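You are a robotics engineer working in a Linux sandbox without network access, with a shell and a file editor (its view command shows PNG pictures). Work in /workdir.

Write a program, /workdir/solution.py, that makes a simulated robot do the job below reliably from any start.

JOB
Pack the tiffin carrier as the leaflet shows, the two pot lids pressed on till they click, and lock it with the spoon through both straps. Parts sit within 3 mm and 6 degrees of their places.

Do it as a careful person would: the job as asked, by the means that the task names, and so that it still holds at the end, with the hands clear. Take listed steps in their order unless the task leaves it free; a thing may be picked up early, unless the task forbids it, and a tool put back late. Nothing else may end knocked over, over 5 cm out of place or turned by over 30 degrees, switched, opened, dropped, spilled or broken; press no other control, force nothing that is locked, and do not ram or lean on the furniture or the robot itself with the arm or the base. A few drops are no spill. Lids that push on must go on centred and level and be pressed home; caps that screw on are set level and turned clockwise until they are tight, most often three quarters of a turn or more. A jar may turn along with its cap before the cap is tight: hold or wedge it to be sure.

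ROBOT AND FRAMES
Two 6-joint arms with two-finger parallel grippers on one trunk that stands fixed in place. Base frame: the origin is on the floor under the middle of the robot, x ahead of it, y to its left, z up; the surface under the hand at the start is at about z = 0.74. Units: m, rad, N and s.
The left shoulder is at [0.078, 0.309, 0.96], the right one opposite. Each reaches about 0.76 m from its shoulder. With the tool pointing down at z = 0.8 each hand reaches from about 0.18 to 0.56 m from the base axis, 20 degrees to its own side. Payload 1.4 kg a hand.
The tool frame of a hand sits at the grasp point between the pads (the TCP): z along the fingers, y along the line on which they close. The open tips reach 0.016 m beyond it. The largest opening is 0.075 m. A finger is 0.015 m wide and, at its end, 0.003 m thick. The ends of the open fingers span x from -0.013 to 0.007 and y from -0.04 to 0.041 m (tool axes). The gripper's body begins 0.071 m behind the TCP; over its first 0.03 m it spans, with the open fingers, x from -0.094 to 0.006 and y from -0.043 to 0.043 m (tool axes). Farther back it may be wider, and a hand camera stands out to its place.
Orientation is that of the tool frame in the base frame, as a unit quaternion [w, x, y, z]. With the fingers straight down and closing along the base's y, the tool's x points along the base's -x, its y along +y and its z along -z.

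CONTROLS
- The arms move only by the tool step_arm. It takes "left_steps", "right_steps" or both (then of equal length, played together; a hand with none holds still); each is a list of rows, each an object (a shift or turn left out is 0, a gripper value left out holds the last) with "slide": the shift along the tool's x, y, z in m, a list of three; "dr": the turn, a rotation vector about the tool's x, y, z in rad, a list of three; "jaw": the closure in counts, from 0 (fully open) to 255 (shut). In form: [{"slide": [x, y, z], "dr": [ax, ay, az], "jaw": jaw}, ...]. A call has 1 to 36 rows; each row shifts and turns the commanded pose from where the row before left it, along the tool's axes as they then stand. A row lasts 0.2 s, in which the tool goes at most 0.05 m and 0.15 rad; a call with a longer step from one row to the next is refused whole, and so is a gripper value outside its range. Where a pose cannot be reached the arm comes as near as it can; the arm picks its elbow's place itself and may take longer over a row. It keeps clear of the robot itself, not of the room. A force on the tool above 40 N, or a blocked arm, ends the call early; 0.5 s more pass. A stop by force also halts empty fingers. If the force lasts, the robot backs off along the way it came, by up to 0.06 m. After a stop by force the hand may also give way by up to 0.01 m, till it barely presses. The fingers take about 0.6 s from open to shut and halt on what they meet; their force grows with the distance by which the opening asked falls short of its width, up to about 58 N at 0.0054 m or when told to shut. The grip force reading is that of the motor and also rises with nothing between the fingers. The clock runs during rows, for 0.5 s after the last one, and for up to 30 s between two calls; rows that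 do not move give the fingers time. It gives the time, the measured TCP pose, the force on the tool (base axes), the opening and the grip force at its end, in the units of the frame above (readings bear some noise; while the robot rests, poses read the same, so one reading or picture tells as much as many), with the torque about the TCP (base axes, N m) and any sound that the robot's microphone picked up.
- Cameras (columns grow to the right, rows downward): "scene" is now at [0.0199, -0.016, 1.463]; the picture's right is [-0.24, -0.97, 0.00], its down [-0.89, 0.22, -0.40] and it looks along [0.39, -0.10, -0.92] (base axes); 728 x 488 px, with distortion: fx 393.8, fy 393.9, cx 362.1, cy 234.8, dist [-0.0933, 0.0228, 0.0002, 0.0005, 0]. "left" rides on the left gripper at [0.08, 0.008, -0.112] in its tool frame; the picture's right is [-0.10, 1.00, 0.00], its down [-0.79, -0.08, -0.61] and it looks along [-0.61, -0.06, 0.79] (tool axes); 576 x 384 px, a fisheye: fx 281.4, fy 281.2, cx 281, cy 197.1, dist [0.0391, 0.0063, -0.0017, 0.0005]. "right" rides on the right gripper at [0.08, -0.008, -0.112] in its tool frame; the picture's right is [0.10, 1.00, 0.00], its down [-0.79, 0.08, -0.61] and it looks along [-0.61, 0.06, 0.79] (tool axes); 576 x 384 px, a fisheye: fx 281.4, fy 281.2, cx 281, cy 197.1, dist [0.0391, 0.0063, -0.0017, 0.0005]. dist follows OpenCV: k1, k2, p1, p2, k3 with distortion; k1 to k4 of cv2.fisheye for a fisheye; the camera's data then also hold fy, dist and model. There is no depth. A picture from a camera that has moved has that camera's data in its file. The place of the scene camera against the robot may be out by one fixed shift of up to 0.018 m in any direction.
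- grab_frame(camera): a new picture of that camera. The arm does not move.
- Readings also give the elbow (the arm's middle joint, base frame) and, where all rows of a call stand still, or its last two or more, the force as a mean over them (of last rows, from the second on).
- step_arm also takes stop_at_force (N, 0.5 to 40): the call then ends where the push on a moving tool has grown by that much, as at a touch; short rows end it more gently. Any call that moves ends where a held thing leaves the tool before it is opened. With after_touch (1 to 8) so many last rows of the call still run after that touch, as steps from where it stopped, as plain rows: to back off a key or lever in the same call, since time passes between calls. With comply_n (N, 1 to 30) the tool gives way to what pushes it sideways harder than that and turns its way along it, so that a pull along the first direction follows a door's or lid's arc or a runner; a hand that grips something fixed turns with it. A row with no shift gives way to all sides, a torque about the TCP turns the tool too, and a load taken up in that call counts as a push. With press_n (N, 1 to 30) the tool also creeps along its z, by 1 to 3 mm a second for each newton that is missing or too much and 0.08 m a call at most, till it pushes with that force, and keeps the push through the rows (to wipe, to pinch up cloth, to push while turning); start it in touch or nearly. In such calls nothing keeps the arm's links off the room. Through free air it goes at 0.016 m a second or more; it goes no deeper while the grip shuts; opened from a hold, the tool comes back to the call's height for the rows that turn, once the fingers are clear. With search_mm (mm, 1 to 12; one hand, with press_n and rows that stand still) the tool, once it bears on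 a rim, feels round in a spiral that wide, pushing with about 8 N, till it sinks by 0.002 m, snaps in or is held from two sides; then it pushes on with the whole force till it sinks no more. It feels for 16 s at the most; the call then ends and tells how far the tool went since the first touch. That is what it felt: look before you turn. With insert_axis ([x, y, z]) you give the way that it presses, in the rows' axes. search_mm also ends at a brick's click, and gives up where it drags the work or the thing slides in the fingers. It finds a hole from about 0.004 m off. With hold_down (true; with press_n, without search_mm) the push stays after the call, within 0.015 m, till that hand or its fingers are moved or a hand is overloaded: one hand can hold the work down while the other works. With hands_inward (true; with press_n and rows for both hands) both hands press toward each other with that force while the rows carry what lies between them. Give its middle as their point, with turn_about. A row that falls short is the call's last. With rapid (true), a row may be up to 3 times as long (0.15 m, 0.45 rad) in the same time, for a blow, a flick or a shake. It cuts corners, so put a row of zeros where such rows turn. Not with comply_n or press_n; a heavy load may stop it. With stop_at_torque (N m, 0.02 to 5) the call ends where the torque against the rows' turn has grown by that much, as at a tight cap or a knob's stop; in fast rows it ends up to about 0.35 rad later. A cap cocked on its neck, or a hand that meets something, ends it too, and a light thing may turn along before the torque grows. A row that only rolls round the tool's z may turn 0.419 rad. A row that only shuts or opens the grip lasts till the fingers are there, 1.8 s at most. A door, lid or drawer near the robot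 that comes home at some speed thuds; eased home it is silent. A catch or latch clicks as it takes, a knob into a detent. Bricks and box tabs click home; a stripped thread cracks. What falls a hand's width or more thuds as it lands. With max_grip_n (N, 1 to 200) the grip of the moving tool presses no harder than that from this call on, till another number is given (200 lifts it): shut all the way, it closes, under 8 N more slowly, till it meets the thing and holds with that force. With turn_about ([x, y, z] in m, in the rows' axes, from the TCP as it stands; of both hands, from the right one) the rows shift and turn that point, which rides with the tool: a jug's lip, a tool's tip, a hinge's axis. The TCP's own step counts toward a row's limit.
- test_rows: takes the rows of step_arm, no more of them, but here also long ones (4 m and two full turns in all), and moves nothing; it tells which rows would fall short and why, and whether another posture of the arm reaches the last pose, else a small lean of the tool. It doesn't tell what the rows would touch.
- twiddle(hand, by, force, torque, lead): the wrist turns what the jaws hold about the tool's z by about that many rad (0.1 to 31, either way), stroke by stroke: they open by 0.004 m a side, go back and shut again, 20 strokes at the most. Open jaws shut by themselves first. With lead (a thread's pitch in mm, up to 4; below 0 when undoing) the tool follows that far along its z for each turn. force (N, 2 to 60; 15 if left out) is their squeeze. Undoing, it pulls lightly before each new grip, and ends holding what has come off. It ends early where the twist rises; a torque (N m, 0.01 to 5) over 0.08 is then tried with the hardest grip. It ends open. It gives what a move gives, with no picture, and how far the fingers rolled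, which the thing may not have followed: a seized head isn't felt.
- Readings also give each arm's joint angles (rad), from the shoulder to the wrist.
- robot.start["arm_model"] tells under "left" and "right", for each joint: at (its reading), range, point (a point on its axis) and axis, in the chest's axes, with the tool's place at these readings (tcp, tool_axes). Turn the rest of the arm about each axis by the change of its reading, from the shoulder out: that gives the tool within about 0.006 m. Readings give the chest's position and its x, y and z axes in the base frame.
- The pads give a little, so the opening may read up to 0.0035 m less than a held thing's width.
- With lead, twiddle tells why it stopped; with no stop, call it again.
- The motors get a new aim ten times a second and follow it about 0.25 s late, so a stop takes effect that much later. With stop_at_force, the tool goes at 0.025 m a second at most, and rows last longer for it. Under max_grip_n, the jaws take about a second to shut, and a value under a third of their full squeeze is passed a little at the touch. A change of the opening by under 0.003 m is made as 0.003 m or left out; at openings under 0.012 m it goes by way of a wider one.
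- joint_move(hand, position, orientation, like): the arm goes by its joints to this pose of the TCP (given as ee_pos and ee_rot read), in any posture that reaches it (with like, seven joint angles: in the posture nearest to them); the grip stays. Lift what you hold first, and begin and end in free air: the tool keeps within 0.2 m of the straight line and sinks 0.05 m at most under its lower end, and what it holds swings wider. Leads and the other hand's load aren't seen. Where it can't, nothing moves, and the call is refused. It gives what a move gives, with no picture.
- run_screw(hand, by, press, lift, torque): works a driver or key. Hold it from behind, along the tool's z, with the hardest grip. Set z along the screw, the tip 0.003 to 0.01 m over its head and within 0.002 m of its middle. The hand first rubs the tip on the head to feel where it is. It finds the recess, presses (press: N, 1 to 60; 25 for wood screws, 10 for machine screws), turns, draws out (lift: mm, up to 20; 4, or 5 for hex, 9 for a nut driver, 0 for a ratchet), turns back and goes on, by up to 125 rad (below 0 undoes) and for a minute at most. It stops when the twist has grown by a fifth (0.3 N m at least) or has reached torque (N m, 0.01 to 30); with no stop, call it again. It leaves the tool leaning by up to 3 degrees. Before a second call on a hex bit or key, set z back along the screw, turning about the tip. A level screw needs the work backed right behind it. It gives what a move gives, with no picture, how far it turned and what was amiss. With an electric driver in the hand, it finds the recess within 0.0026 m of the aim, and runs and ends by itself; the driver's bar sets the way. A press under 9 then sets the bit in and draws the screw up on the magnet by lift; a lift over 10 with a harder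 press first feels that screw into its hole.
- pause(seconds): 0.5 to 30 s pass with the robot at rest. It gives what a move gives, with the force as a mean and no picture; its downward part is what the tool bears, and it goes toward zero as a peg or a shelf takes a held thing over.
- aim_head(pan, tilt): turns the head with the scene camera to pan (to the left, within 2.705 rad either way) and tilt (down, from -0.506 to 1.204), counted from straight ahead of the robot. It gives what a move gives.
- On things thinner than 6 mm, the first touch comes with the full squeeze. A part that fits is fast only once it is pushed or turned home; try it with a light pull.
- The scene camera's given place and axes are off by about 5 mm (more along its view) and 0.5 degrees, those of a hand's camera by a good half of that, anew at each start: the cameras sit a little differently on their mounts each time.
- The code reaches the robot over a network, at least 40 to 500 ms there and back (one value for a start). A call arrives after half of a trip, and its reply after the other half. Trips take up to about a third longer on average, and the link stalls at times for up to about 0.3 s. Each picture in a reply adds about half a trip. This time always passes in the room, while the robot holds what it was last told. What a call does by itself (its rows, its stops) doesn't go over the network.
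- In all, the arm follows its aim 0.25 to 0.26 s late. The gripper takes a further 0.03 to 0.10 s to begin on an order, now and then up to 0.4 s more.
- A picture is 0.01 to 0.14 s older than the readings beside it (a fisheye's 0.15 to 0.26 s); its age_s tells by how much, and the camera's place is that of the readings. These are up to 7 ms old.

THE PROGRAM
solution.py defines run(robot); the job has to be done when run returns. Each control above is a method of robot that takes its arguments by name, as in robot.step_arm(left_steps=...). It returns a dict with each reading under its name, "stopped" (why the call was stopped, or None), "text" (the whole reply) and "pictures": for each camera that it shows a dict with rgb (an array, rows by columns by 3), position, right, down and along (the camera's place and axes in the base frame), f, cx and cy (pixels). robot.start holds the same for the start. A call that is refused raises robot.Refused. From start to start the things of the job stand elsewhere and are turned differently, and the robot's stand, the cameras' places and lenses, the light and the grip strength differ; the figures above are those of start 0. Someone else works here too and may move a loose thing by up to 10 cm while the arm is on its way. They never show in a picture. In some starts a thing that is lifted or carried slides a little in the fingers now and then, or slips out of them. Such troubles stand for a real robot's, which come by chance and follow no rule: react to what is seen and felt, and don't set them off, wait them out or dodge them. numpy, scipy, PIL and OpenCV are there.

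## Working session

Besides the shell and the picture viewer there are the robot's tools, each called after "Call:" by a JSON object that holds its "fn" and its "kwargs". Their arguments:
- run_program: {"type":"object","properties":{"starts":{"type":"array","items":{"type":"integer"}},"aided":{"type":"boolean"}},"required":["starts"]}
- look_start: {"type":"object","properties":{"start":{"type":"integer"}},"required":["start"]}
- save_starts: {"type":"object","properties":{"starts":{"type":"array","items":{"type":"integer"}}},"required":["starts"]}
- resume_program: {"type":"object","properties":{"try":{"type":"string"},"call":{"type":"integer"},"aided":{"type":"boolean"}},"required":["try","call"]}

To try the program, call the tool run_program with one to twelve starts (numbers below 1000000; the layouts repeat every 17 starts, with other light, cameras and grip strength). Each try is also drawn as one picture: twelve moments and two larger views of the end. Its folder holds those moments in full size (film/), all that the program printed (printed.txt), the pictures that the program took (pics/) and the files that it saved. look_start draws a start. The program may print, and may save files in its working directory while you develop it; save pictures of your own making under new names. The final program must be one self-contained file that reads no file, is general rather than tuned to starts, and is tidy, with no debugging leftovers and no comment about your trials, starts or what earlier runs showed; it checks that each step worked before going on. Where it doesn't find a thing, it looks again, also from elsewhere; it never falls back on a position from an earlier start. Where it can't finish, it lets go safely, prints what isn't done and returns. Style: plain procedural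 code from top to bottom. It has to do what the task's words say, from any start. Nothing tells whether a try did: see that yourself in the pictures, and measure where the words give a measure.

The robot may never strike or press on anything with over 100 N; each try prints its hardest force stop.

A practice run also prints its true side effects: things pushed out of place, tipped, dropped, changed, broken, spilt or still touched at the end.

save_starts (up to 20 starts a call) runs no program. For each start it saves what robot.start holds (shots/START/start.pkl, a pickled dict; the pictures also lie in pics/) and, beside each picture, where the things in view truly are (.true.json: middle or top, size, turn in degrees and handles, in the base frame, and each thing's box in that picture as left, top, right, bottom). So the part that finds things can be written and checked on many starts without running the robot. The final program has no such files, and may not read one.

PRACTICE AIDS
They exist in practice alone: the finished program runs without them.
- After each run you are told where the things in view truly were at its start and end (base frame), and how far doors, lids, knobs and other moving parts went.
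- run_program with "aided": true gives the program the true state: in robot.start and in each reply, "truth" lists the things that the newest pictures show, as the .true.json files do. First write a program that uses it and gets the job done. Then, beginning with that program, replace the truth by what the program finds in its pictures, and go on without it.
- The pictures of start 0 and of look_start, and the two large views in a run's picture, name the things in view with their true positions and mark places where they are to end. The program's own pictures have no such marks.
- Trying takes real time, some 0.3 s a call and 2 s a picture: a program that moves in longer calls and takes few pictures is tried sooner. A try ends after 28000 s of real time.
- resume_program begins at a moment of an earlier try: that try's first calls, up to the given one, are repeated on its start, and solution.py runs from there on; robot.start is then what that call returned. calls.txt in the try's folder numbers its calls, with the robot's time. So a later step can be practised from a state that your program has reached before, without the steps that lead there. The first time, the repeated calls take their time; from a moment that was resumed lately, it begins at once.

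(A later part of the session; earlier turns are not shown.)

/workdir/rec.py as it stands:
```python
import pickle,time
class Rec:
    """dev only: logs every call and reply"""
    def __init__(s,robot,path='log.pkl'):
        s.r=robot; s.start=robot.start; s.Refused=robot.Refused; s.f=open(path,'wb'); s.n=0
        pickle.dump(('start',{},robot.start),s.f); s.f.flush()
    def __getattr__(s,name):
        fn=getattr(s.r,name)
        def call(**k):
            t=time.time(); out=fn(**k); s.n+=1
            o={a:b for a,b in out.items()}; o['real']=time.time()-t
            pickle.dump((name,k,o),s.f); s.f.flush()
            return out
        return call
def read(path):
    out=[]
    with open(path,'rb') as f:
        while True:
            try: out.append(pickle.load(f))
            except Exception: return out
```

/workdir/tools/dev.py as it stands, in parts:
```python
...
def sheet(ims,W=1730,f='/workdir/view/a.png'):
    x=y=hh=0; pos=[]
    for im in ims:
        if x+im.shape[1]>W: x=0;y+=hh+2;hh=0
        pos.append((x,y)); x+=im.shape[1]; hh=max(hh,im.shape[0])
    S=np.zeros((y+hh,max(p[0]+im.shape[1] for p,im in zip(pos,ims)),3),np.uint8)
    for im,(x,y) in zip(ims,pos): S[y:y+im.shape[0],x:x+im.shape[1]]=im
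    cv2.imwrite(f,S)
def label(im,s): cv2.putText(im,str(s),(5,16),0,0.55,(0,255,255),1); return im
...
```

Call:
{"fn": "run_program", "kwargs": {"starts": [136,137,138,139,140,141,142,143,144,145,146,147]}}

```text
start 136: the program ran to its end; ended at 1706 s after 979 calls; force stops 0; side effects: none; picture: runs/035_start136/film.png
truly, at the start (base frame, m): tiffin frame middle [0.441, -0.11, 0.854], turned -86.0 degrees; rice tier middle [0.498, 0.046, 0.765], turned -90.0 degrees; inner lid middle [0.256, -0.259, 0.747], turned 100.0 degrees; curry tier middle [0.524, 0.21, 0.765], turned 106.0 degrees; inner lid middle [0.408, -0.381, 0.747], turned -78.0 degrees; chapati tier middle [0.33, 0.077, 0.765], turned -94.0 degrees; inner lid middle [0.494, -0.246, 0.747], turned -87.0 degrees; empty tier middle [0.355, 0.225, 0.765], turned 4.0 degrees; green chutney pot middle [0.399, 0.351, 0.753], turned -78.0 degrees; red pickle pot middle [0.668, 0.288, 0.753], turned -113.0 degrees; top lid middle [0.269, -0.502, 0.75], turned 85.0 degrees; carrying handle middle [0.314, -0.09, 0.764], turned -87.0 degrees; locking spoon middle [0.534, -0.476, 0.756], turned -72.0 degrees; green pot lid middle [0.22, 0.036, 0.745], turned -87.0 degrees; red pot lid middle [0.197, -0.039, 0.745], turned -87.0 degrees; sealing ring middle [0.345, 0.48, 0.745], turned -90.0 degrees
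truly, at the end (base frame, m): tiffin frame middle [0.413, -0.14, 0.854], turned -139.0 degrees; rice tier middle [0.414, -0.14, 0.77], turned -140.0 degrees; curry tier middle [0.414, -0.139, 0.815], turned 40.0 degrees; chapati tier middle [0.414, -0.139, 0.86], turned -141.0 degrees; empty tier middle [0.414, -0.14, 0.905], turned -140.0 degrees; top lid middle [0.415, -0.14, 0.935], turned 165.0 degrees; carrying handle middle [0.413, -0.14, 0.97], turned -139.0 degrees; locking spoon middle [0.4, -0.15, 0.95], turned -140.0 degrees; sealing ring middle [0.345, 0.48, 0.745], turned -90.0 degrees; urn lid middle [0.34, 0.67, 0.759], turned -90.0 degrees
Mishap: the right hand was stopped: stopped in row 8 (right hand): the held thing left the tool; the commanded pose is now the measured one.
Mishap: the fingers missed the spoon.
The carrier is packed and locked.

start 137: the program ran to its end; ended at 1546 s after 891 calls; force stops 0; side effects: none; picture: runs/035_start137/film.png
truly, at the start (base frame, m): tiffin frame middle [0.391, 0.005, 0.854], turned -90.0 degrees; rice tier middle [0.539, 0.062, 0.765], turned -99.0 degrees; inner lid middle [0.288, -0.135, 0.747], turned 91.0 degrees; curry tier middle [0.49, 0.315, 0.765], turned -90.0 degrees; inner lid middle [0.401, -0.31, 0.747], turned -99.0 degrees; chapati tier middle [0.312, 0.178, 0.765], turned 29.0 degrees; inner lid middle [0.533, -0.135, 0.747], turned -89.0 degrees; empty tier middle [0.3, 0.342, 0.765], turned -2.0 degrees; green chutney pot middle [0.465, 0.425, 0.753], turned 34.0 degrees; red pickle pot middle [0.632, 0.327, 0.753], turned -130.0 degrees; top lid middle [0.359, -0.447, 0.75], turned -172.0 degrees; carrying handle middle [0.281, 0.005, 0.764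], turned -88.0 degrees; locking spoon middle [0.501, -0.385, 0.756], turned -91.0 degrees; green pot lid middle [0.193, -0.183, 0.745], turned -84.0 degrees; red pot lid middle [0.197, -0.021, 0.745], turned -81.0 degrees; spoon rest middle [0.501, -0.381, 0.748], turned -91.0 degrees
truly, at the end (base frame, m): tiffin frame middle [0.411, -0.174, 0.854], turned -146.0 degrees; rice tier middle [0.411, -0.175, 0.77], turned -146.0 degrees; curry tier middle [0.412, -0.174, 0.815], turned -146.0 degrees; chapati tier middle [0.413, -0.174, 0.86], turned 34.0 degrees; empty tier middle [0.412, -0.174, 0.905], turned -145.0 degrees; top lid middle [0.412, -0.174, 0.935], turned -126.0 degrees; carrying handle middle [0.411, -0.174, 0.97], turned -147.0 degrees; locking spoon middle [0.398, -0.182, 0.95], turned -146.0 degrees; sealing ring middle [0.345, 0.58, 0.745], turned -90.0 degrees
The carrier is packed and locked.

start 138: the program ran to its end; ended at 1511 s after 863 calls; force stops 0; side effects: none; picture: runs/035_start138/film.png
truly, at the start (base frame, m): tiffin frame middle [0.508, -0.058, 0.854], turned -177.0 degrees; rice tier middle [0.505, 0.119, 0.765], turned -90.0 degrees; inner lid middle [0.336, -0.205, 0.747], turned -86.0 degrees; curry tier middle [0.517, 0.282, 0.765], turned 151.0 degrees; inner lid middle [0.468, -0.347, 0.747], turned -88.0 degrees; chapati tier middle [0.298, 0.141, 0.765], turned 10.0 degrees; inner lid middle [0.509, -0.207, 0.747], turned -115.0 degrees; empty tier middle [0.32, 0.291, 0.765], turned -8.0 degrees; green chutney pot middle [0.408, 0.405, 0.753], turned -167.0 degrees; red pickle pot middle [0.747, 0.279, 0.753], turned -117.0 degrees; top lid middle [0.4, -0.553, 0.75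], turned -137.0 degrees; carrying handle middle [0.377, -0.058, 0.764], turned -96.0 degrees; locking spoon middle [0.58, -0.391, 0.756], turned -91.0 degrees; green pot lid middle [0.313, 0.026, 0.745], turned -82.0 degrees; red pot lid middle [0.318, -0.319, 0.745], turned -169.0 degrees; sealing ring middle [0.395, 0.53, 0.745], turned -90.0 degrees
truly, at the end (base frame, m): tiffin frame middle [0.362, -0.074, 0.854], turned 52.0 degrees; rice tier middle [0.363, -0.073, 0.77], turned -129.0 degrees; curry tier middle [0.363, -0.073, 0.815], turned 51.0 degrees; chapati tier middle [0.363, -0.073, 0.86], turned -129.0 degrees; empty tier middle [0.363, -0.073, 0.905], turned -129.0 degrees; top lid middle [0.364, -0.073, 0.935], turned -68.0 degrees; carrying handle middle [0.363, -0.072, 0.97], turned -128.0 degrees; locking spoon middle [0.353, -0.085, 0.95], turned -128.0 degrees; sealing ring middle [0.395, 0.53, 0.745], turned -90.0 degrees
Mishap: the red pot is not where it was.
Mishap: the red pot is not where it was.
The carrier is packed and locked.

start 139: the program ran to its end; ended at 1552 s after 949 calls; force stops 0; side effects: none; picture: runs/035_start139/film.png
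truly, at the start (base frame, m): tiffin frame middle [0.459, 0.004, 0.854], turned -87.0 degrees; rice tier middle [0.55, 0.15, 0.765], turned -90.0 degrees; inner lid middle [0.385, -0.148, 0.747], turned -157.0 degrees; curry tier middle [0.554, 0.324, 0.765], turned -87.0 degrees; inner lid middle [0.369, -0.321, 0.747], turned -115.0 degrees; chapati tier middle [0.363, 0.147, 0.765], turned 3.0 degrees; inner lid middle [0.698, -0.267, 0.747], turned -72.0 degrees; empty tier middle [0.333, 0.32, 0.765], turned -171.0 degrees; green chutney pot middle [0.7, 0.353, 0.753], turned 148.0 degrees; red pickle pot middle [0.634, 0.461, 0.753], turned 76.0 degrees; top lid middle [0.453, -0.486, 0.75], turned -173.0 degrees; carrying handle middle [0.586, -0.065, 0.764], turned -97.0 degrees; locking spoon middle [0.553, -0.37, 0.756], turned -91.0 degrees; green pot lid middle [0.308, 0.036, 0.745], turned -80.0 degrees; red pot lid middle [0.264, -0.031, 0.745], turned -94.0 degrees; sealing ring middle [0.395, 0.58, 0.745], turned -90.0 degrees
truly, at the end (base frame, m): tiffin frame middle [0.379, -0.126, 0.854], turned -136.0 degrees; rice tier middle [0.379, -0.127, 0.77], turned -136.0 degrees; curry tier middle [0.379, -0.126, 0.815], turned -135.0 degrees; chapati tier middle [0.379, -0.127, 0.86], turned 44.0 degrees; empty tier middle [0.38, -0.126, 0.905], turned 45.0 degrees; top lid middle [0.381, -0.126, 0.935], turned -129.0 degrees; carrying handle middle [0.38, -0.126, 0.97], turned -136.0 degrees; locking spoon middle [0.369, -0.136, 0.95], turned -136.0 degrees; sealing ring middle [0.395, 0.58, 0.745], turned -90.0 degrees
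Mishap: the left hand does not get to the red pot.
Mishap: the green pot is not where it was.
Mishap: the green pot is not where it was.
The carrier is packed and locked.

start 140: the program ran to its end; ended at 1625 s after 853 calls; force stops 0; side effects: none; picture: runs/035_start140/film.png
truly, at the start (base frame, m): tiffin frame middle [0.465, -0.051, 0.854], turned -91.0 degrees; rice tier middle [0.503, 0.103, 0.765], turned -92.0 degrees; inner lid middle [0.278, -0.49, 0.747], turned 157.0 degrees; curry tier middle [0.524, 0.259, 0.765], turned -93.0 degrees; inner lid middle [0.34, -0.322, 0.747], turned -75.0 degrees; chapati tier middle [0.325, 0.099, 0.765], turned 179.0 degrees; inner lid middle [0.518, -0.242, 0.747], turned 164.0 degrees; empty tier middle [0.335, 0.289, 0.765], turned -134.0 degrees; green chutney pot middle [0.653, 0.272, 0.753], turned -132.0 degrees; red pickle pot middle [0.746, 0.332, 0.753], turned 6.0 degrees; top lid middle [0.474, -0.508, 0.75], turned 91.0 degrees; carrying handle middle [0.364, -0.074, 0.764], turned -96.0 degrees; locking spoon middle [0.595, -0.414, 0.756], turned -88.0 degrees; green pot lid middle [0.253, -0.051, 0.745], turned -59.0 degrees; red pot lid middle [0.264, -0.13, 0.745], turned 157.0 degrees; sealing ring middle [0.395, 0.53, 0.745], turned -90.0 degrees
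truly, at the end (base frame, m): tiffin frame middle [0.388, -0.116, 0.854], turned -135.0 degrees; rice tier middle [0.389, -0.115, 0.77], turned -135.0 degrees; curry tier middle [0.389, -0.115, 0.815], turned -136.0 degrees; chapati tier middle [0.389, -0.115, 0.86], turned -136.0 degrees; empty tier middle [0.389, -0.115, 0.905], turned 44.0 degrees; top lid middle [0.39, -0.115, 0.935], turned 143.0 degrees; carrying handle middle [0.389, -0.115, 0.97], turned -136.0 degrees; locking spoon middle [0.378, -0.126, 0.95], turned -135.0 degrees; sealing ring middle [0.395, 0.53, 0.745], turned -90.0 degrees
The carrier is packed and locked.

start 141: the program ran to its end; ended at 1283 s after 764 calls; force stops 0; side effects: none; picture: runs/035_start141/film.png
truly, at the start (base frame, m): tiffin frame middle [0.51, -0.1, 0.854], turned -90.0 degrees; rice tier middle [0.601, 0.056, 0.765], turned -91.0 degrees; inner lid middle [0.374, -0.261, 0.747], turned -92.0 degrees; curry tier middle [0.582, 0.208, 0.765], turned -89.0 degrees; inner lid middle [0.379, -0.41, 0.747], turned -90.0 degrees; chapati tier middle [0.402, 0.059, 0.765], turned 175.0 degrees; inner lid middle [0.554, -0.246, 0.747], turned -178.0 degrees; empty tier middle [0.412, 0.231, 0.765], turned -166.0 degrees; green chutney pot middle [0.566, 0.329, 0.753], turned -34.0 degrees; red pickle pot middle [0.711, 0.227, 0.753], turned 113.0 degrees; top lid middle [0.404, -0.591, 0.75], turned -101.0 degrees; carrying handle middle [0.381, -0.097, 0.764], turned -85.0 degrees; locking spoon middle [0.582, -0.446, 0.756], turned -119.0 degrees; green pot lid middle [0.304, -0.048, 0.745], turned -102.0 degrees; red pot lid middle [0.301, -0.122, 0.745], turned -103.0 degrees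; sealing ring middle [0.445, 0.48, 0.745], turned -90.0 degrees
truly, at the end (base frame, m): tiffin frame middle [0.414, -0.25, 0.854], turned -156.0 degrees; rice tier middle [0.415, -0.251, 0.77], turned -156.0 degrees; curry tier middle [0.414, -0.25, 0.815], turned -157.0 degrees; chapati tier middle [0.413, -0.251, 0.86], turned -157.0 degrees; empty tier middle [0.413, -0.25, 0.905], turned 24.0 degrees; top lid middle [0.414, -0.251, 0.935], turned -58.0 degrees; carrying handle middle [0.414, -0.25, 0.97], turned -155.0 degrees; locking spoon middle [0.402, -0.255, 0.95], turned -156.0 degrees
The carrier is packed and locked.

start 142: the program ran to its end; ended at 1855 s after 864 calls; force stops 0; side effects: none; picture: runs/035_start142/film.png
truly, at the start (base frame, m): tiffin frame middle [0.409, -0.001, 0.854], turned -98.0 degrees; rice tier middle [0.5, 0.15, 0.765], turned -90.0 degrees; inner lid middle [0.266, -0.244, 0.747], turned -171.0 degrees; curry tier middle [0.491, 0.312, 0.765], turned -89.0 degrees; inner lid middle [0.406, -0.283, 0.747], turned -82.0 degrees; chapati tier middle [0.342, 0.149, 0.765], turned -8.0 degrees; inner lid middle [0.465, -0.141, 0.747], turned -89.0 degrees; empty tier middle [0.334, 0.335, 0.765], turned -80.0 degrees; green chutney pot middle [0.616, 0.33, 0.753], turned -112.0 degrees; red pickle pot middle [0.618, 0.426, 0.753], turned 180.0 degrees; top lid middle [0.318, -0.489, 0.75], turned -52.0 degrees; carrying handle middle [0.261, -0.025, 0.764], turned -92.0 degrees; locking spoon middle [0.514, -0.362, 0.756], turned -79.0 degrees; green pot lid middle [0.347, -0.126, 0.745], turned -149.0 degrees; red pot lid middle [0.529, -0.038, 0.745], turned -176.0 degrees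; sealing ring middle [0.345, 0.58, 0.745], turned -90.0 degrees
truly, at the end (base frame, m): tiffin frame middle [0.358, -0.027, 0.854], turned -122.0 degrees; rice tier middle [0.359, -0.027, 0.77], turned -122.0 degrees; curry tier middle [0.359, -0.026, 0.815], turned 57.0 degrees; chapati tier middle [0.359, -0.027, 0.86], turned -123.0 degrees; empty tier middle [0.358, -0.027, 0.905], turned -122.0 degrees; top lid middle [0.359, -0.027, 0.935], turned 26.0 degrees; carrying handle middle [0.358, -0.027, 0.97], turned -122.0 degrees; locking spoon middle [0.351, -0.039, 0.95], turned -121.0 degrees; sealing ring middle [0.345, 0.58, 0.745], turned -90.0 degrees
Mishap: the right hand was stopped: stopped in row 6 (right hand): the held thing left the tool; the commanded pose is now the measured one.
The carrier is packed and locked.

start 143: the program ran to its end; ended at 1513 s after 831 calls; force stops 0; side effects: none; picture: runs/035_start143/film.png
truly, at the start (base frame, m): tiffin frame middle [0.546, -0.228, 0.854], turned -4.0 degrees; rice tier middle [0.534, 0.058, 0.765], turned -88.0 degrees; inner lid middle [0.333, -0.267, 0.747], turned 81.0 degrees; curry tier middle [0.548, 0.211, 0.765], turned -90.0 degrees; inner lid middle [0.466, -0.439, 0.747], turned -94.0 degrees; chapati tier middle [0.31, 0.085, 0.765], turned -108.0 degrees; inner lid middle [0.706, -0.368, 0.747], turned 177.0 degrees; empty tier middle [0.324, 0.273, 0.765], turned 171.0 degrees; green chutney pot middle [0.447, 0.324, 0.753], turned 178.0 degrees; red pickle pot middle [0.54, 0.376, 0.753], turned 64.0 degrees; top lid middle [0.3, -0.543, 0.75], turned 54.0 degrees; carrying handle middle [0.4, -0.108, 0.764], turned 109.0 degrees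; locking spoon middle [0.564, -0.433, 0.756], turned -86.0 degrees; green pot lid middle [0.24, -0.071, 0.745], turned -90.0 degrees; red pot lid middle [0.529, -0.063, 0.745], turned 154.0 degrees; sealing ring middle [0.395, 0.48, 0.745], turned -90.0 degrees
truly, at the end (base frame, m): tiffin frame middle [0.376, -0.124, 0.854], turned -136.0 degrees; rice tier middle [0.376, -0.123, 0.77], turned -136.0 degrees; curry tier middle [0.377, -0.123, 0.815], turned -136.0 degrees; chapati tier middle [0.377, -0.122, 0.86], turned -135.0 degrees; empty tier middle [0.377, -0.123, 0.905], turned 45.0 degrees; top lid middle [0.378, -0.123, 0.935], turned 123.0 degrees; carrying handle middle [0.377, -0.123, 0.97], turned 44.0 degrees; locking spoon middle [0.366, -0.134, 0.95], turned -135.0 degrees
The carrier is packed and locked.

start 144: the program ran to its end; ended at 1461 s after 810 calls; force stops 0; side effects: none; picture: runs/035_start144/film.png
truly, at the start (base frame, m): tiffin frame middle [0.426, -0.1, 0.854], turned 99.0 degrees; rice tier middle [0.5, 0.05, 0.765], turned -90.0 degrees; inner lid middle [0.363, -0.271, 0.747], turned -86.0 degrees; curry tier middle [0.569, 0.199, 0.765], turned 8.0 degrees; inner lid middle [0.353, -0.46, 0.747], turned 107.0 degrees; chapati tier middle [0.281, 0.134, 0.765], turned 175.0 degrees; inner lid middle [0.496, -0.281, 0.747], turned -83.0 degrees; empty tier middle [0.314, 0.303, 0.765], turned -30.0 degrees; green chutney pot middle [0.609, 0.324, 0.753], turned -167.0 degrees; red pickle pot middle [0.411, 0.17, 0.753], turned -101.0 degrees; top lid middle [0.392, -0.621, 0.75], turned -32.0 degrees; carrying handle middle [0.31, -0.113, 0.764], turned -103.0 degrees; locking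 spoon middle [0.529, -0.466, 0.756], turned -102.0 degrees; green pot lid middle [0.232, -0.114, 0.745], turned -110.0 degrees; red pot lid middle [0.249, -0.316, 0.745], turned -79.0 degrees; sealing ring middle [0.345, 0.48, 0.745], turned -90.0 degrees
truly, at the end (base frame, m): tiffin frame middle [0.406, -0.143, 0.854], turned 39.0 degrees; rice tier middle [0.407, -0.144, 0.77], turned -141.0 degrees; curry tier middle [0.408, -0.143, 0.815], turned 39.0 degrees; chapati tier middle [0.408, -0.143, 0.86], turned 39.0 degrees; empty tier middle [0.407, -0.142, 0.905], turned -141.0 degrees; top lid middle [0.408, -0.143, 0.935], turned 38.0 degrees; carrying handle middle [0.406, -0.143, 0.97], turned -142.0 degrees; locking spoon middle [0.393, -0.154, 0.95], turned -142.0 degrees; sealing ring middle [0.345, 0.48, 0.745], turned -90.0 degrees; urn lid middle [0.34, 0.67, 0.759], turned -90.0 degrees
Mishap: the empty tier is not where it was.
The carrier is packed and locked.

start 145: the program ran to its end; ended at 1521 s after 897 calls; force stops 0; side effects: none; picture: runs/035_start145/film.png
truly, at the start (base frame, m): tiffin frame middle [0.419, -0.148, 0.854], turned -90.0 degrees; rice tier middle [0.491, 0.003, 0.765], turned -89.0 degrees; inner lid middle [0.294, -0.295, 0.747], turned 101.0 degrees; curry tier middle [0.481, 0.19, 0.765], turned -105.0 degrees; inner lid middle [0.279, -0.45, 0.747], turned -106.0 degrees; chapati tier middle [0.346, 0.023, 0.765], turned -89.0 degrees; inner lid middle [0.49, -0.317, 0.747], turned -121.0 degrees; empty tier middle [0.337, 0.21, 0.765], turned -89.0 degrees; green chutney pot middle [0.224, 0.107, 0.753], turned 20.0 degrees; red pickle pot middle [0.649, 0.165,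 0.753], turned 96.0 degrees; top lid middle [0.391, -0.619, 0.75], turned 52.0 degrees; carrying handle middle [0.298, -0.141, 0.764], turned -84.0 degrees; locking spoon middle [0.535, -0.496, 0.756], turned -73.0 degrees; green pot lid middle [0.244, -0.012, 0.745], turned -103.0 degrees; red pot lid middle [0.197, -0.145, 0.745], turned -68.0 degrees; spoon rest middle [0.534, -0.492, 0.748], turned -73.0 degrees
truly, at the end (base frame, m): tiffin frame middle [0.403, -0.171, 0.854], turned -145.0 degrees; rice tier middle [0.404, -0.171, 0.77], turned -145.0 degrees; curry tier middle [0.404, -0.17, 0.815], turned -146.0 degrees; chapati tier middle [0.404, -0.17, 0.86], turned -146.0 degrees; empty tier middle [0.403, -0.17, 0.905], turned -146.0 degrees; top lid middle [0.404, -0.17, 0.935], turned 104.0 degrees; carrying handle middle [0.404, -0.17, 0.97], turned -146.0 degrees; locking spoon middle [0.391, -0.179, 0.95], turned -145.0 degrees; urn lid middle [0.34, 0.62, 0.759], turned -90.0 degrees; sealing ring middle [0.345, 0.43, 0.745], turned -90.0 degrees
Mishap: the right hand was stopped: stopped in row 5 (right hand): the held thing left the tool; the commanded pose is now the measured one.
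Mishap: the right hand was stopped: stopped in row 7 (right hand): the held thing left the tool; the commanded pose is now the measured one.
The carrier is packed and locked.

start 146: the program ran to its end; ended at 1597 s after 794 calls; force stops 0; side effects: none; picture: runs/035_start146/film.png
truly, at the start (base frame, m): tiffin frame middle [0.408, 0.002, 0.854], turned -94.0 degrees; rice tier middle [0.494, 0.154, 0.765], turned -91.0 degrees; inner lid middle [0.254, -0.245, 0.747], turned 86.0 degrees; curry tier middle [0.49, 0.315, 0.765], turned -90.0 degrees; inner lid middle [0.423, -0.319, 0.747], turned -91.0 degrees; chapati tier middle [0.259, 0.093, 0.765], turned -83.0 degrees; inner lid middle [0.405, -0.171, 0.747], turned 75.0 degrees; empty tier middle [0.288, 0.369, 0.765], turned 15.0 degrees; green chutney pot middle [0.61, 0.276, 0.753], turned -138.0 degrees; red pickle pot middle [0.424, 0.427, 0.753], turned 82.0 degrees; top lid middle [0.276, -0.432, 0.75], turned -21.0 degrees; carrying handle middle [0.297, -0.066, 0.764], turned -87.0 degrees; locking spoon middle [0.516, -0.32, 0.756], turned -92.0 degrees; green pot lid middle [0.536, -0.02, 0.745], turned 51.0 degrees; red pot lid middle [0.212, -0.023, 0.745], turned -85.0 degrees; spoon rest middle [0.516, -0.315, 0.748], turned -92.0 degrees
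truly, at the end (base frame, m): tiffin frame middle [0.4, -0.123, 0.854], turned -137.0 degrees; rice tier middle [0.401, -0.123, 0.77], turned -137.0 degrees; curry tier middle [0.402, -0.123, 0.815], turned -137.0 degrees; chapati tier middle [0.401, -0.123, 0.86], turned -137.0 degrees; empty tier middle [0.402, -0.123, 0.905], turned -137.0 degrees; top lid middle [0.4, -0.122, 0.935], turned 61.0 degrees; carrying handle middle [0.401, -0.122, 0.97], turned -138.0 degrees; locking spoon middle [0.392, -0.132, 0.95], turned -137.0 degrees; sealing ring middle [0.345, 0.58, 0.745], turned -90.0 degrees
The carrier is packed and locked.

start 147: the program ran to its end; ended at 1589 s after 1119 calls; force stops 0; side effects: none; picture: runs/035_start147/film.png
truly, at the start (base frame, m): tiffin frame middle [0.423, -0.101, 0.854], turned 176.0 degrees; rice tier middle [0.505, 0.064, 0.765], turned -91.0 degrees; inner lid middle [0.344, -0.262, 0.747], turned -98.0 degrees; curry tier middle [0.459, 0.229, 0.765], turned -95.0 degrees; inner lid middle [0.428, -0.415, 0.747], turned -61.0 degrees; chapati tier middle [0.306, 0.07, 0.765], turned -108.0 degrees; inner lid middle [0.528, -0.25, 0.747], turned -100.0 degrees; empty tier middle [0.286, 0.27, 0.765], turned 59.0 degrees; green chutney pot middle [0.601, 0.186, 0.753], turned 55.0 degrees; red pickle pot middle [0.506, 0.391, 0.753], turned 64.0 degrees; top lid middle [0.418, -0.6, 0.75], turned 43.0 degrees; carrying handle middle [0.322, -0.107, 0.764], turned -89.0 degrees; locking spoon middle [0.558, -0.462, 0.756], turned -91.0 degrees; green pot lid middle [0.22, -0.071, 0.745], turned -92.0 degrees; red pot lid middle [0.218, -0.15, 0.745], turned -84.0 degrees; spoon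 rest middle [0.558, -0.458, 0.748], turned -91.0 degrees
truly, at the end (base frame, m): tiffin frame middle [0.42, -0.153, 0.854], turned 37.0 degrees; rice tier middle [0.421, -0.153, 0.77], turned -143.0 degrees; curry tier middle [0.42, -0.153, 0.815], turned -143.0 degrees; chapati tier middle [0.421, -0.152, 0.86], turned -144.0 degrees; empty tier middle [0.42, -0.152, 0.905], turned -143.0 degrees; top lid middle [0.421, -0.152, 0.935], turned 99.0 degrees; carrying handle middle [0.419, -0.153, 0.97], turned -144.0 degrees; locking spoon middle [0.407, -0.161, 0.95], turned -143.0 degrees; sealing ring middle [0.345, 0.48, 0.745], turned -90.0 degrees; urn lid middle [0.34, 0.67, 0.759], turned -90.0 degrees
Mishap: the red lid does not go in.
The carrier is packed and locked.
```

```bash
cd /workdir/tools; cat > s55.py <<'E'
from dev import *
import os,re
ims=[]
for d in sorted(glob.glob(f'/workdir/runs/{sys.argv[1]}_start*')):
    fs=sorted(glob.glob(d+'/pics/*_scene.png'),key=lambda f:int(os.path.basename(f).split('_')[0]))
    im=cv2.imread(sorted(glob.glob(d+'/film/*'))[-1])[40:300,60:620]
    ims.append(label((255*(im/255.)**0.7).astype(np.uint8),d[-3:]))
sheet(ims)
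E
python s55.py 035; ls ../runs/035_start136; grep -c . ../runs/035_start136/calls.txt; sed -n 2030,2307p ../core.py
```

```text
calls.txt
film
film.png
pics
printed.txt
solution.py
979

def leg_of(name, way):
    """The index of the stop that a part has passed last."""
    places = poses_of(way)[:, :3, 3]
    return np.argmin(rod_distance(pose_of(name)[None, :3, 3], places[:-1], places[1:]))


def follow(robot, hand, name, way):
    """Leads a part from stop to stop; where it is held up, it goes back and tries a little to the side."""
    offset = np.zeros(3)
    for index in range(leg_of(name, way), len(way) - 1):
        last = index == len(way) - 2
        a, b = poses_of(way[index:index + 2])
        along = np.argmax(np.abs(inverse(b) @ a)[:3, 3])
        across = np.eye(3)[[axis for axis in (1, 0, 2) if axis != along]] * SHAPES[name].get('tap', 1.3) * MM
        for aside in (0 if last else offset) + TAPS @ across:
            start, end = [dict(at, pose=at['pose'] @ shift(*aside)) for at in way[index:index + 2]]
            align(robot, hand, name, way, start)
            if advance(robot, hand, name, way, start, end, last):
                offset = aside
                break
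            slide(robot, hand, [shift(*(poses_of([start])[0] - pose_of(name))[:3, 3]) @ pose_of(hand)])
            loosen(hand, name)
            doubt('frame', spread(0.5, 0, 0, 0.3))
            look_inside(robot, hand, way)
        else:
            raise Trouble(f'the {name} does not go in')
    if way is WAYS['spoon']:
        align(robot, hand, name, way, end)


def press(robot, hand, name):
    """Presses a pot's lid harder and harder, till it clicks."""
    for force in (8, 14, 19, 24, 29, 34):
        if not arms[hand]['clicked']:
            drive(robot, hand, arms[hand]['q'][None], 0.02, (0, 0, force))
    drive(robot, hand, arms[hand]['q'][None], load=(0, 0, 0))
    if not arms[hand]['clicked']:
        raise Trouble(f'the {name} does not click')


def let_go(robot, hand, name, way):
    """Opens the fingers, draws the hand off and checks that the part has stayed at its place."""
    at = way[-1]
    if np.abs(arms[hand]['load']).max() > 1.5:
        drive(robot, hand, arms[hand]['q'][None], load=(0, 0, 0))
    arms[hand]['load'] = np.zeros(3)
    place = like(name, relative(name, at['reference']), at['pose'])
    fingers(robot, hand, opening(name))
    arms[hand]['way'] = None
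    set_thing(name, at['reference'], place, spread(1.5, 1.5, 1.2, 1.5))
    things[name]['packed'] = at['reference'] != 'table'
    gone = []
    for up in (0.025, max(rise_of(name), -np.diff(poses_of(way)[[0, -1], 2, 3])[0]) - 0.025):
        rise(robot, hand, up, 0.08)
        fit = look_inside(robot, hand, way).get(name)
        gone.append(fit is not None and fit['share'] < 0.48 if name == 'spoon' else name in TIERS and absent(fit))
    for flat in ('frame', name):
        if things[flat]['carrier'] == 'table':
            lay_flat(flat)
    if packed(name) and not arms[hand]['clicked'] and (all(gone) or not in_place(name)):
        things[name]['packed'] = False
        raise Trouble(f'the {name} does not sit right')
    if packed(name) and name.endswith('pot'):
        lay_flat(name, at['pose'][2, 3])


def in_place(name):
    limits = spread(2.8, 5.5, 5, 2.5) * (1, 1, 1, 3, 1, 1) if name == 'spoon' else spread(4, 5.5, 5, 5)
    return (np.abs(miss_at(name, WAYS[name][-1])) < limits).all()


def bring(robot, hand, name, way, end):
    """Carries the part in the hand to the start of its way; end is the likeness in which it is to arrive."""
    go(robot, hand, readings_for(hand, tool_for(hand, name, like(name, poses_of(way)[0], end))))


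def put(robot, hand, name, way):
    """Takes the part in the hand along the rest of its way and leaves it at the end."""
    arms[hand].update(way=way, clicked=False)
    if way is WAYS['spoon']:
        watch(robot, hand, name, way)
    if not carrier_seen(look_inside(robot, hand, way)) and way[-1]['reference'] != 'table':
        doubt('frame', spread(3, 0, 0, 1))
        if not carrier_seen(look_inside(robot, hand, way)):
            raise Trouble('the carrier is not where it was')
    room['tips'] = strap_tips()
    follow(robot, hand, name, way)
    if 'pot' in way[-1]['reference']:
        press(robot, hand, name)
    let_go(robot, hand, name, way)


def carry(robot, name, way):
    """Takes a part along a way or, where it has to change grasps, to a spot between."""
    leg, on_table = plan(name, way), things[name]['carrier'] == 'table'
    hand = leg['hand']
    set_turned(name, inverse(pose_of(name)) @ leg['start'])
    room['tried'].setdefault(name, []).append(pose_of(name) @ leg['grasp'])
    take(robot, hand, name, leg['grasp'])
    if on_table:
        lift(robot, hand, name)
        bring(robot, hand, name, leg['way'], leg['end'])
    else:
        drive(robot, hand, arms[hand]['q'][None], load=weight_of(name))
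    put(robot, hand, name, leg['way'])
    room['tried'][name].pop()


# ---------------------------------------------------------------- after a mishap

def back_out(robot, hand, name):
    """Takes the part in the hand back to the start of the way that it is on, or else a little up."""
    way = arms[hand]['way']
    if way is None:
        return rise(robot, hand, 0.03)
    ahead, *places = poses_of(way)[leg_of(name, way) + 1::-1, :3, 3]
    line = unit(ahead - places[0])
    here = ahead + line * ((pose_of(name)[:3, 3] - ahead) @ line)
    slide(robot, hand, [shift(*place - here) @ pose_of(hand) for place in places], 0.04, weight_of(name))
    arms[hand]['way'] = None


def set_aside(robot, hand, name):
    """Stands the part in the hand on a free spot of the table."""
    grasp, best = inverse(relative(name, hand)), (np.inf, None, None)
    for spot in free_spots(name, pose_of(name)[:2, 3], 12):
        for yaw in np.arange(0, SHAPES[name].get('period', 0.1) - 0.01, np.pi / 6):
            way = table_way(name, spot, yaw)
            option = options(name, poses_of(way), (hand,), grasp)
            option['least'] += 4 * travel(readings_for(hand, option['ways'][:, 0] @ grasp), arms[hand]['q'])
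            cost, poses = full_cost(option, (HANDS.index(hand), 0))
            best = min(best, (cost, way, poses), key=lambda entry: entry[0])
    if best[1] is None:
        raise Trouble(f'no room to set the {name} down')
    bring(robot, hand, name, best[1], best[2][-1])
    put(robot, hand, name, best[1])


def fallen(name, way):
    """Enters a part that has left the fingers: in the carrier if it was over it, else on the table below."""
    T = upright(pose_of(name))
    if name not in ('frame', 'handle', 'spoon'):
        room['fell'][name] = T[:2, 3]
    if way and way[-1]['reference'] != 'table':
        at = way[-1]
        x, y = miss_at(name, at)[:2]
        if np.hypot(x, y) < (0.06 if name == 'spoon' else 0.015):
            T = like(name, at['pose'] @ shift(x, y), relative(name, at['reference']))
            return set_thing(name, at['reference'], T, spread(5, 4, 4, 4))
    set_thing(name, 'table', shift(*T[:2, 3]) @ turn('z', heading(T)), standing(name, 8, 8))


def free_hands(robot):
    """Sets down what the hands hold, and parks them."""
    for hand in sorted(HANDS, key=lambda hand: cargo_of(hand) is None):
        arm, name = arms[hand], (cargo_of(hand) or [None])[0]
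        if arm['way'] and arm['way'][-1]['reference'] != 'table':
            doubt('frame', spread(2, 0, 0, 3))
        if name and holding(hand, name):
            back_out(robot, hand, name)
            look(robot, 'scene')
            set_aside(robot, hand, name)
        elif travel(arm['q'], PARKED) > 0.03:
            way = arm['way']
            arm.update(load=np.zeros(3), way=None)
            if name:
                fallen(name, way)
            if arm['gap'] == 0:
                fingers(robot, hand, arm['width'] + 0.016)
            rise(robot, hand, 0.05)
    for hand in SIDE:
        park(robot, hand)


def review(robot):
    """Brings the places of the carrier and the loose parts up to date; what is no longer found is sought anew."""
    picture = inspect(robot, 'scene')
    verdict = picture['verdict']
    for name in list(things):
        if things[name].pop('doubted', False) and not (name in verdict and verdict[name]['good']):
            del things[name]
    if packed('rice tier') and not carrier_seen(verdict):
        find_carrier(robot)
        picture = inspect(robot, 'scene')
    if packed('rice tier'):
        check_heading(picture)
    find_missing(robot)


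def give_up(robot):
    """Lowers whatever is still held till it rests, lets go and draws the hands back."""
    with contextlib.suppress(Trouble):
        return free_hands(robot)
    for hand in SIDE:
        name = (cargo_of(hand) or [None])[0]
        if name and arms[hand]['way'] is None:
            path = straight(hand, [pose_of(hand), shift(z=TABLE - pose_of(name)[2, 3]) @ pose_of(hand)])
            with contextlib.suppress(Trouble):
                send(robot, hand, rows_to(hand, aims_for(hand, path, 0, arms[hand]['load'])), stop_at_force=12)
        if name:
            fallen(name, None)
        arms[hand]['load'] = np.zeros(3)
        with contextlib.suppress(Trouble):
            fingers(robot, hand, opening(name) if name else 0.075)
            rise(robot, hand, 0.08)
            park(robot, hand)


# ---------------------------------------------------------------- the job

def siting():
    """The next errand for standing the frame where the right hand works best: straps nearly in line with that arm."""
    out = pose_of('frame')[:2, 3] - SHOULDER['right'][:2, 3]
    skew = wrap(np.arctan2(out[1], out[0]) - SKEW - heading(pose_of('frame')), np.pi)
    reach, angle = grid(np.arange(0.36, 0.402, 0.005), np.arange(0, 56, 1) * DEG)
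    spots = SHOULDER['right'][:2, 3] + reach[:, None] * np.c_[np.cos(angle), np.sin(angle)]
    fixed = (cdist(spots, room['clutter'][:, :2]) - room['clutter'][:, 3]).min(1) - 0.062
    away = np.linalg.norm(spots - pose_of('frame')[:2, 3], axis=1)
    if abs(skew) < 6 * DEG and away.min() < 0.012 and fixed[np.argmin(away)] > 0.07:
        if np.cos(np.arctan2(out[1], out[0]) - heading(pose_of('frame'))) > 0:
            set_turned('frame', turn('z', np.pi))
        return None
    gaps = {name: cdist(spots, apply(pose_of(name), SHAPES[name]['points'])[:, :2]).min(1) - 0.062
            for name in things if name != 'frame'}
    costs = ((reach - 0.375) / 0.03) ** 2 + (angle - 0.5) ** 2 + 30 * np.maximum(0, 1 - fixed / 0.1)
    for name, gap in gaps.items():
        costs += np.where(gap < 0.012, 30 if name == 'spoon' else 2.5, np.maximum(0, 1.5 - gap / 0.016))
    best = np.argmin(costs)
    for name, gap in gaps.items():
        if gap[best] < 0.012:
            T = pose_of(name)
            return name, table_way(name, free_spots(name, T[:2, 3], 1, [(*spots[best], TABLE, 0.075)])[0], heading(T))
    return 'frame', table_way('frame', spots[best], angle[best] - SKEW)


def next_errand():
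    """The next part to be moved, and its way; parts that later ones hide are no longer looked for."""
    done = list(itertools.takewhile(packed, WAYS))
    for i, name in enumerate(done):
        things[name]['covered'] = any(later in TIERS + ('top lid',) for later in done[i + 1:])
    name = list(WAYS)[len(done)]
    return (siting() if things['rice tier']['carrier'] == 'table' else None) or (name, WAYS[name])


def pack(robot):
    """Runs errand after errand; after a mishap it frees the hands and goes on."""
    mishaps, upset = 0, False
    for _ in range(100):
        try:
            if upset:
                free_hands(robot)
            upset = False
            review(robot)
            carry(robot, *next_errand())
        except Trouble as trouble:
            print(f'Mishap: {trouble}.')
            mishaps, upset = mishaps + (6 if missing() else 1), True
        if packed('spoon'):
            return
        if mishaps > 24:
            break
    raise Trouble('too much has gone wrong')


def run(robot):
    begin_belief()
    begin_arms(robot)
    try:
        survey(robot)
        pack(robot)
        free_hands(robot)
        print('The carrier is packed and locked.')
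    except (Trouble, robot.Refused, LookupError, ValueError) as trouble:
        give_up(robot)
        left_over = ', '.join(name for name in WAYS if not packed(name))
        print(f'Stopped ({trouble}). Not in place: {left_over or "nothing"}.')
```

View /workdir/view/a.png

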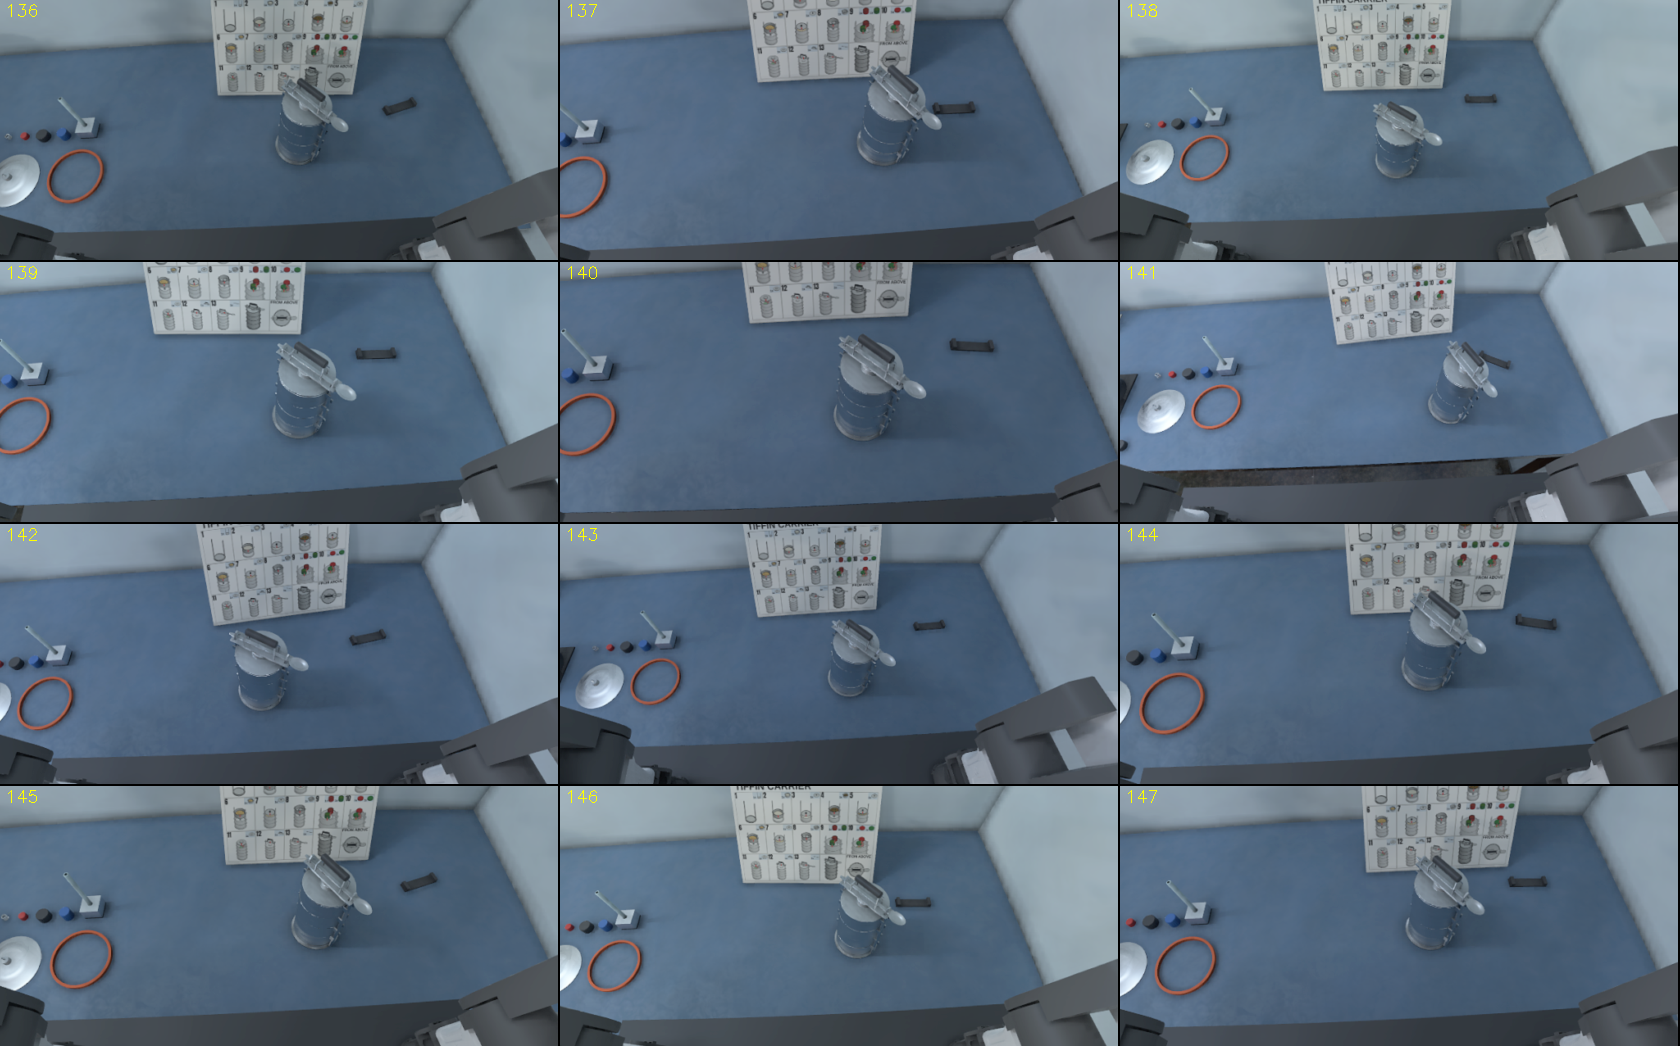

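```bash
cd /workdir/tools; cat > s56.py <<'E'
from dev import *
import os
ims=[]
for d in sorted(glob.glob(f'/workdir/runs/{sys.argv[1]}_start*')):
    num=lambda f:int(os.path.basename(f).split('_')[0])
    # last right-hand picture with a big red and a big green patch, taken with open fingers over the carrier
    got=[]
    for f in sorted(glob.glob(d+'/pics/*_right.png'),key=num)[::-1]:
        im=cv2.imread(f)[::-1,::-1].copy(); g=im.astype(float)+4
        red=(g[...,2]>1.9*g[...,1])&(g[...,2]>1.9*g[...,0]); green=(g[...,1]>1.4*g[...,2])&(g[...,1]>1.4*g[...,0])
        if red.sum()>1200 and green.sum()>1200:
            v,u=np.nonzero(red|green); c=(int(np.clip(np.median(u),140,436)),int(np.clip(np.median(v),110,274)))
            got.append((f,im[c[1]-110:c[1]+110,c[0]-140:c[0]+140]))
            if len(got)>=1: break
    for f,im in got: ims.append(label(cv2.resize((255*(im/255.)**0.7).astype(np.uint8),None,fx=1.5,fy=1.5),d[-3:]+' '+str(num(f))))
sheet(ims)
E
python s56.py 035; cd ../runs; for s in 136 142 145 139 138 147; do echo == $s; cat 035_start$s/printed.txt | cut -c1-80; done; grep -il "thud\|crack" 035_*/calls.txt
```

```text
== 136
Mishap: the right hand was stopped: stopped in row 8 (right hand): the held thin
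Mishap: the fingers missed the spoon.
The carrier is packed and locked.
== 142
Mishap: the right hand was stopped: stopped in row 6 (right hand): the held thin
The carrier is packed and locked.
== 145
Mishap: the right hand was stopped: stopped in row 5 (right hand): the held thin
Mishap: the right hand was stopped: stopped in row 7 (right hand): the held thin
The carrier is packed and locked.
== 139
Mishap: the left hand does not get to the red pot.
Mishap: the green pot is not where it was.
Mishap: the green pot is not where it was.
The carrier is packed and locked.
== 138
Mishap: the red pot is not where it was.
Mishap: the red pot is not where it was.
The carrier is packed and locked.
== 147
Mishap: the red lid does not go in.
The carrier is packed and locked.
```

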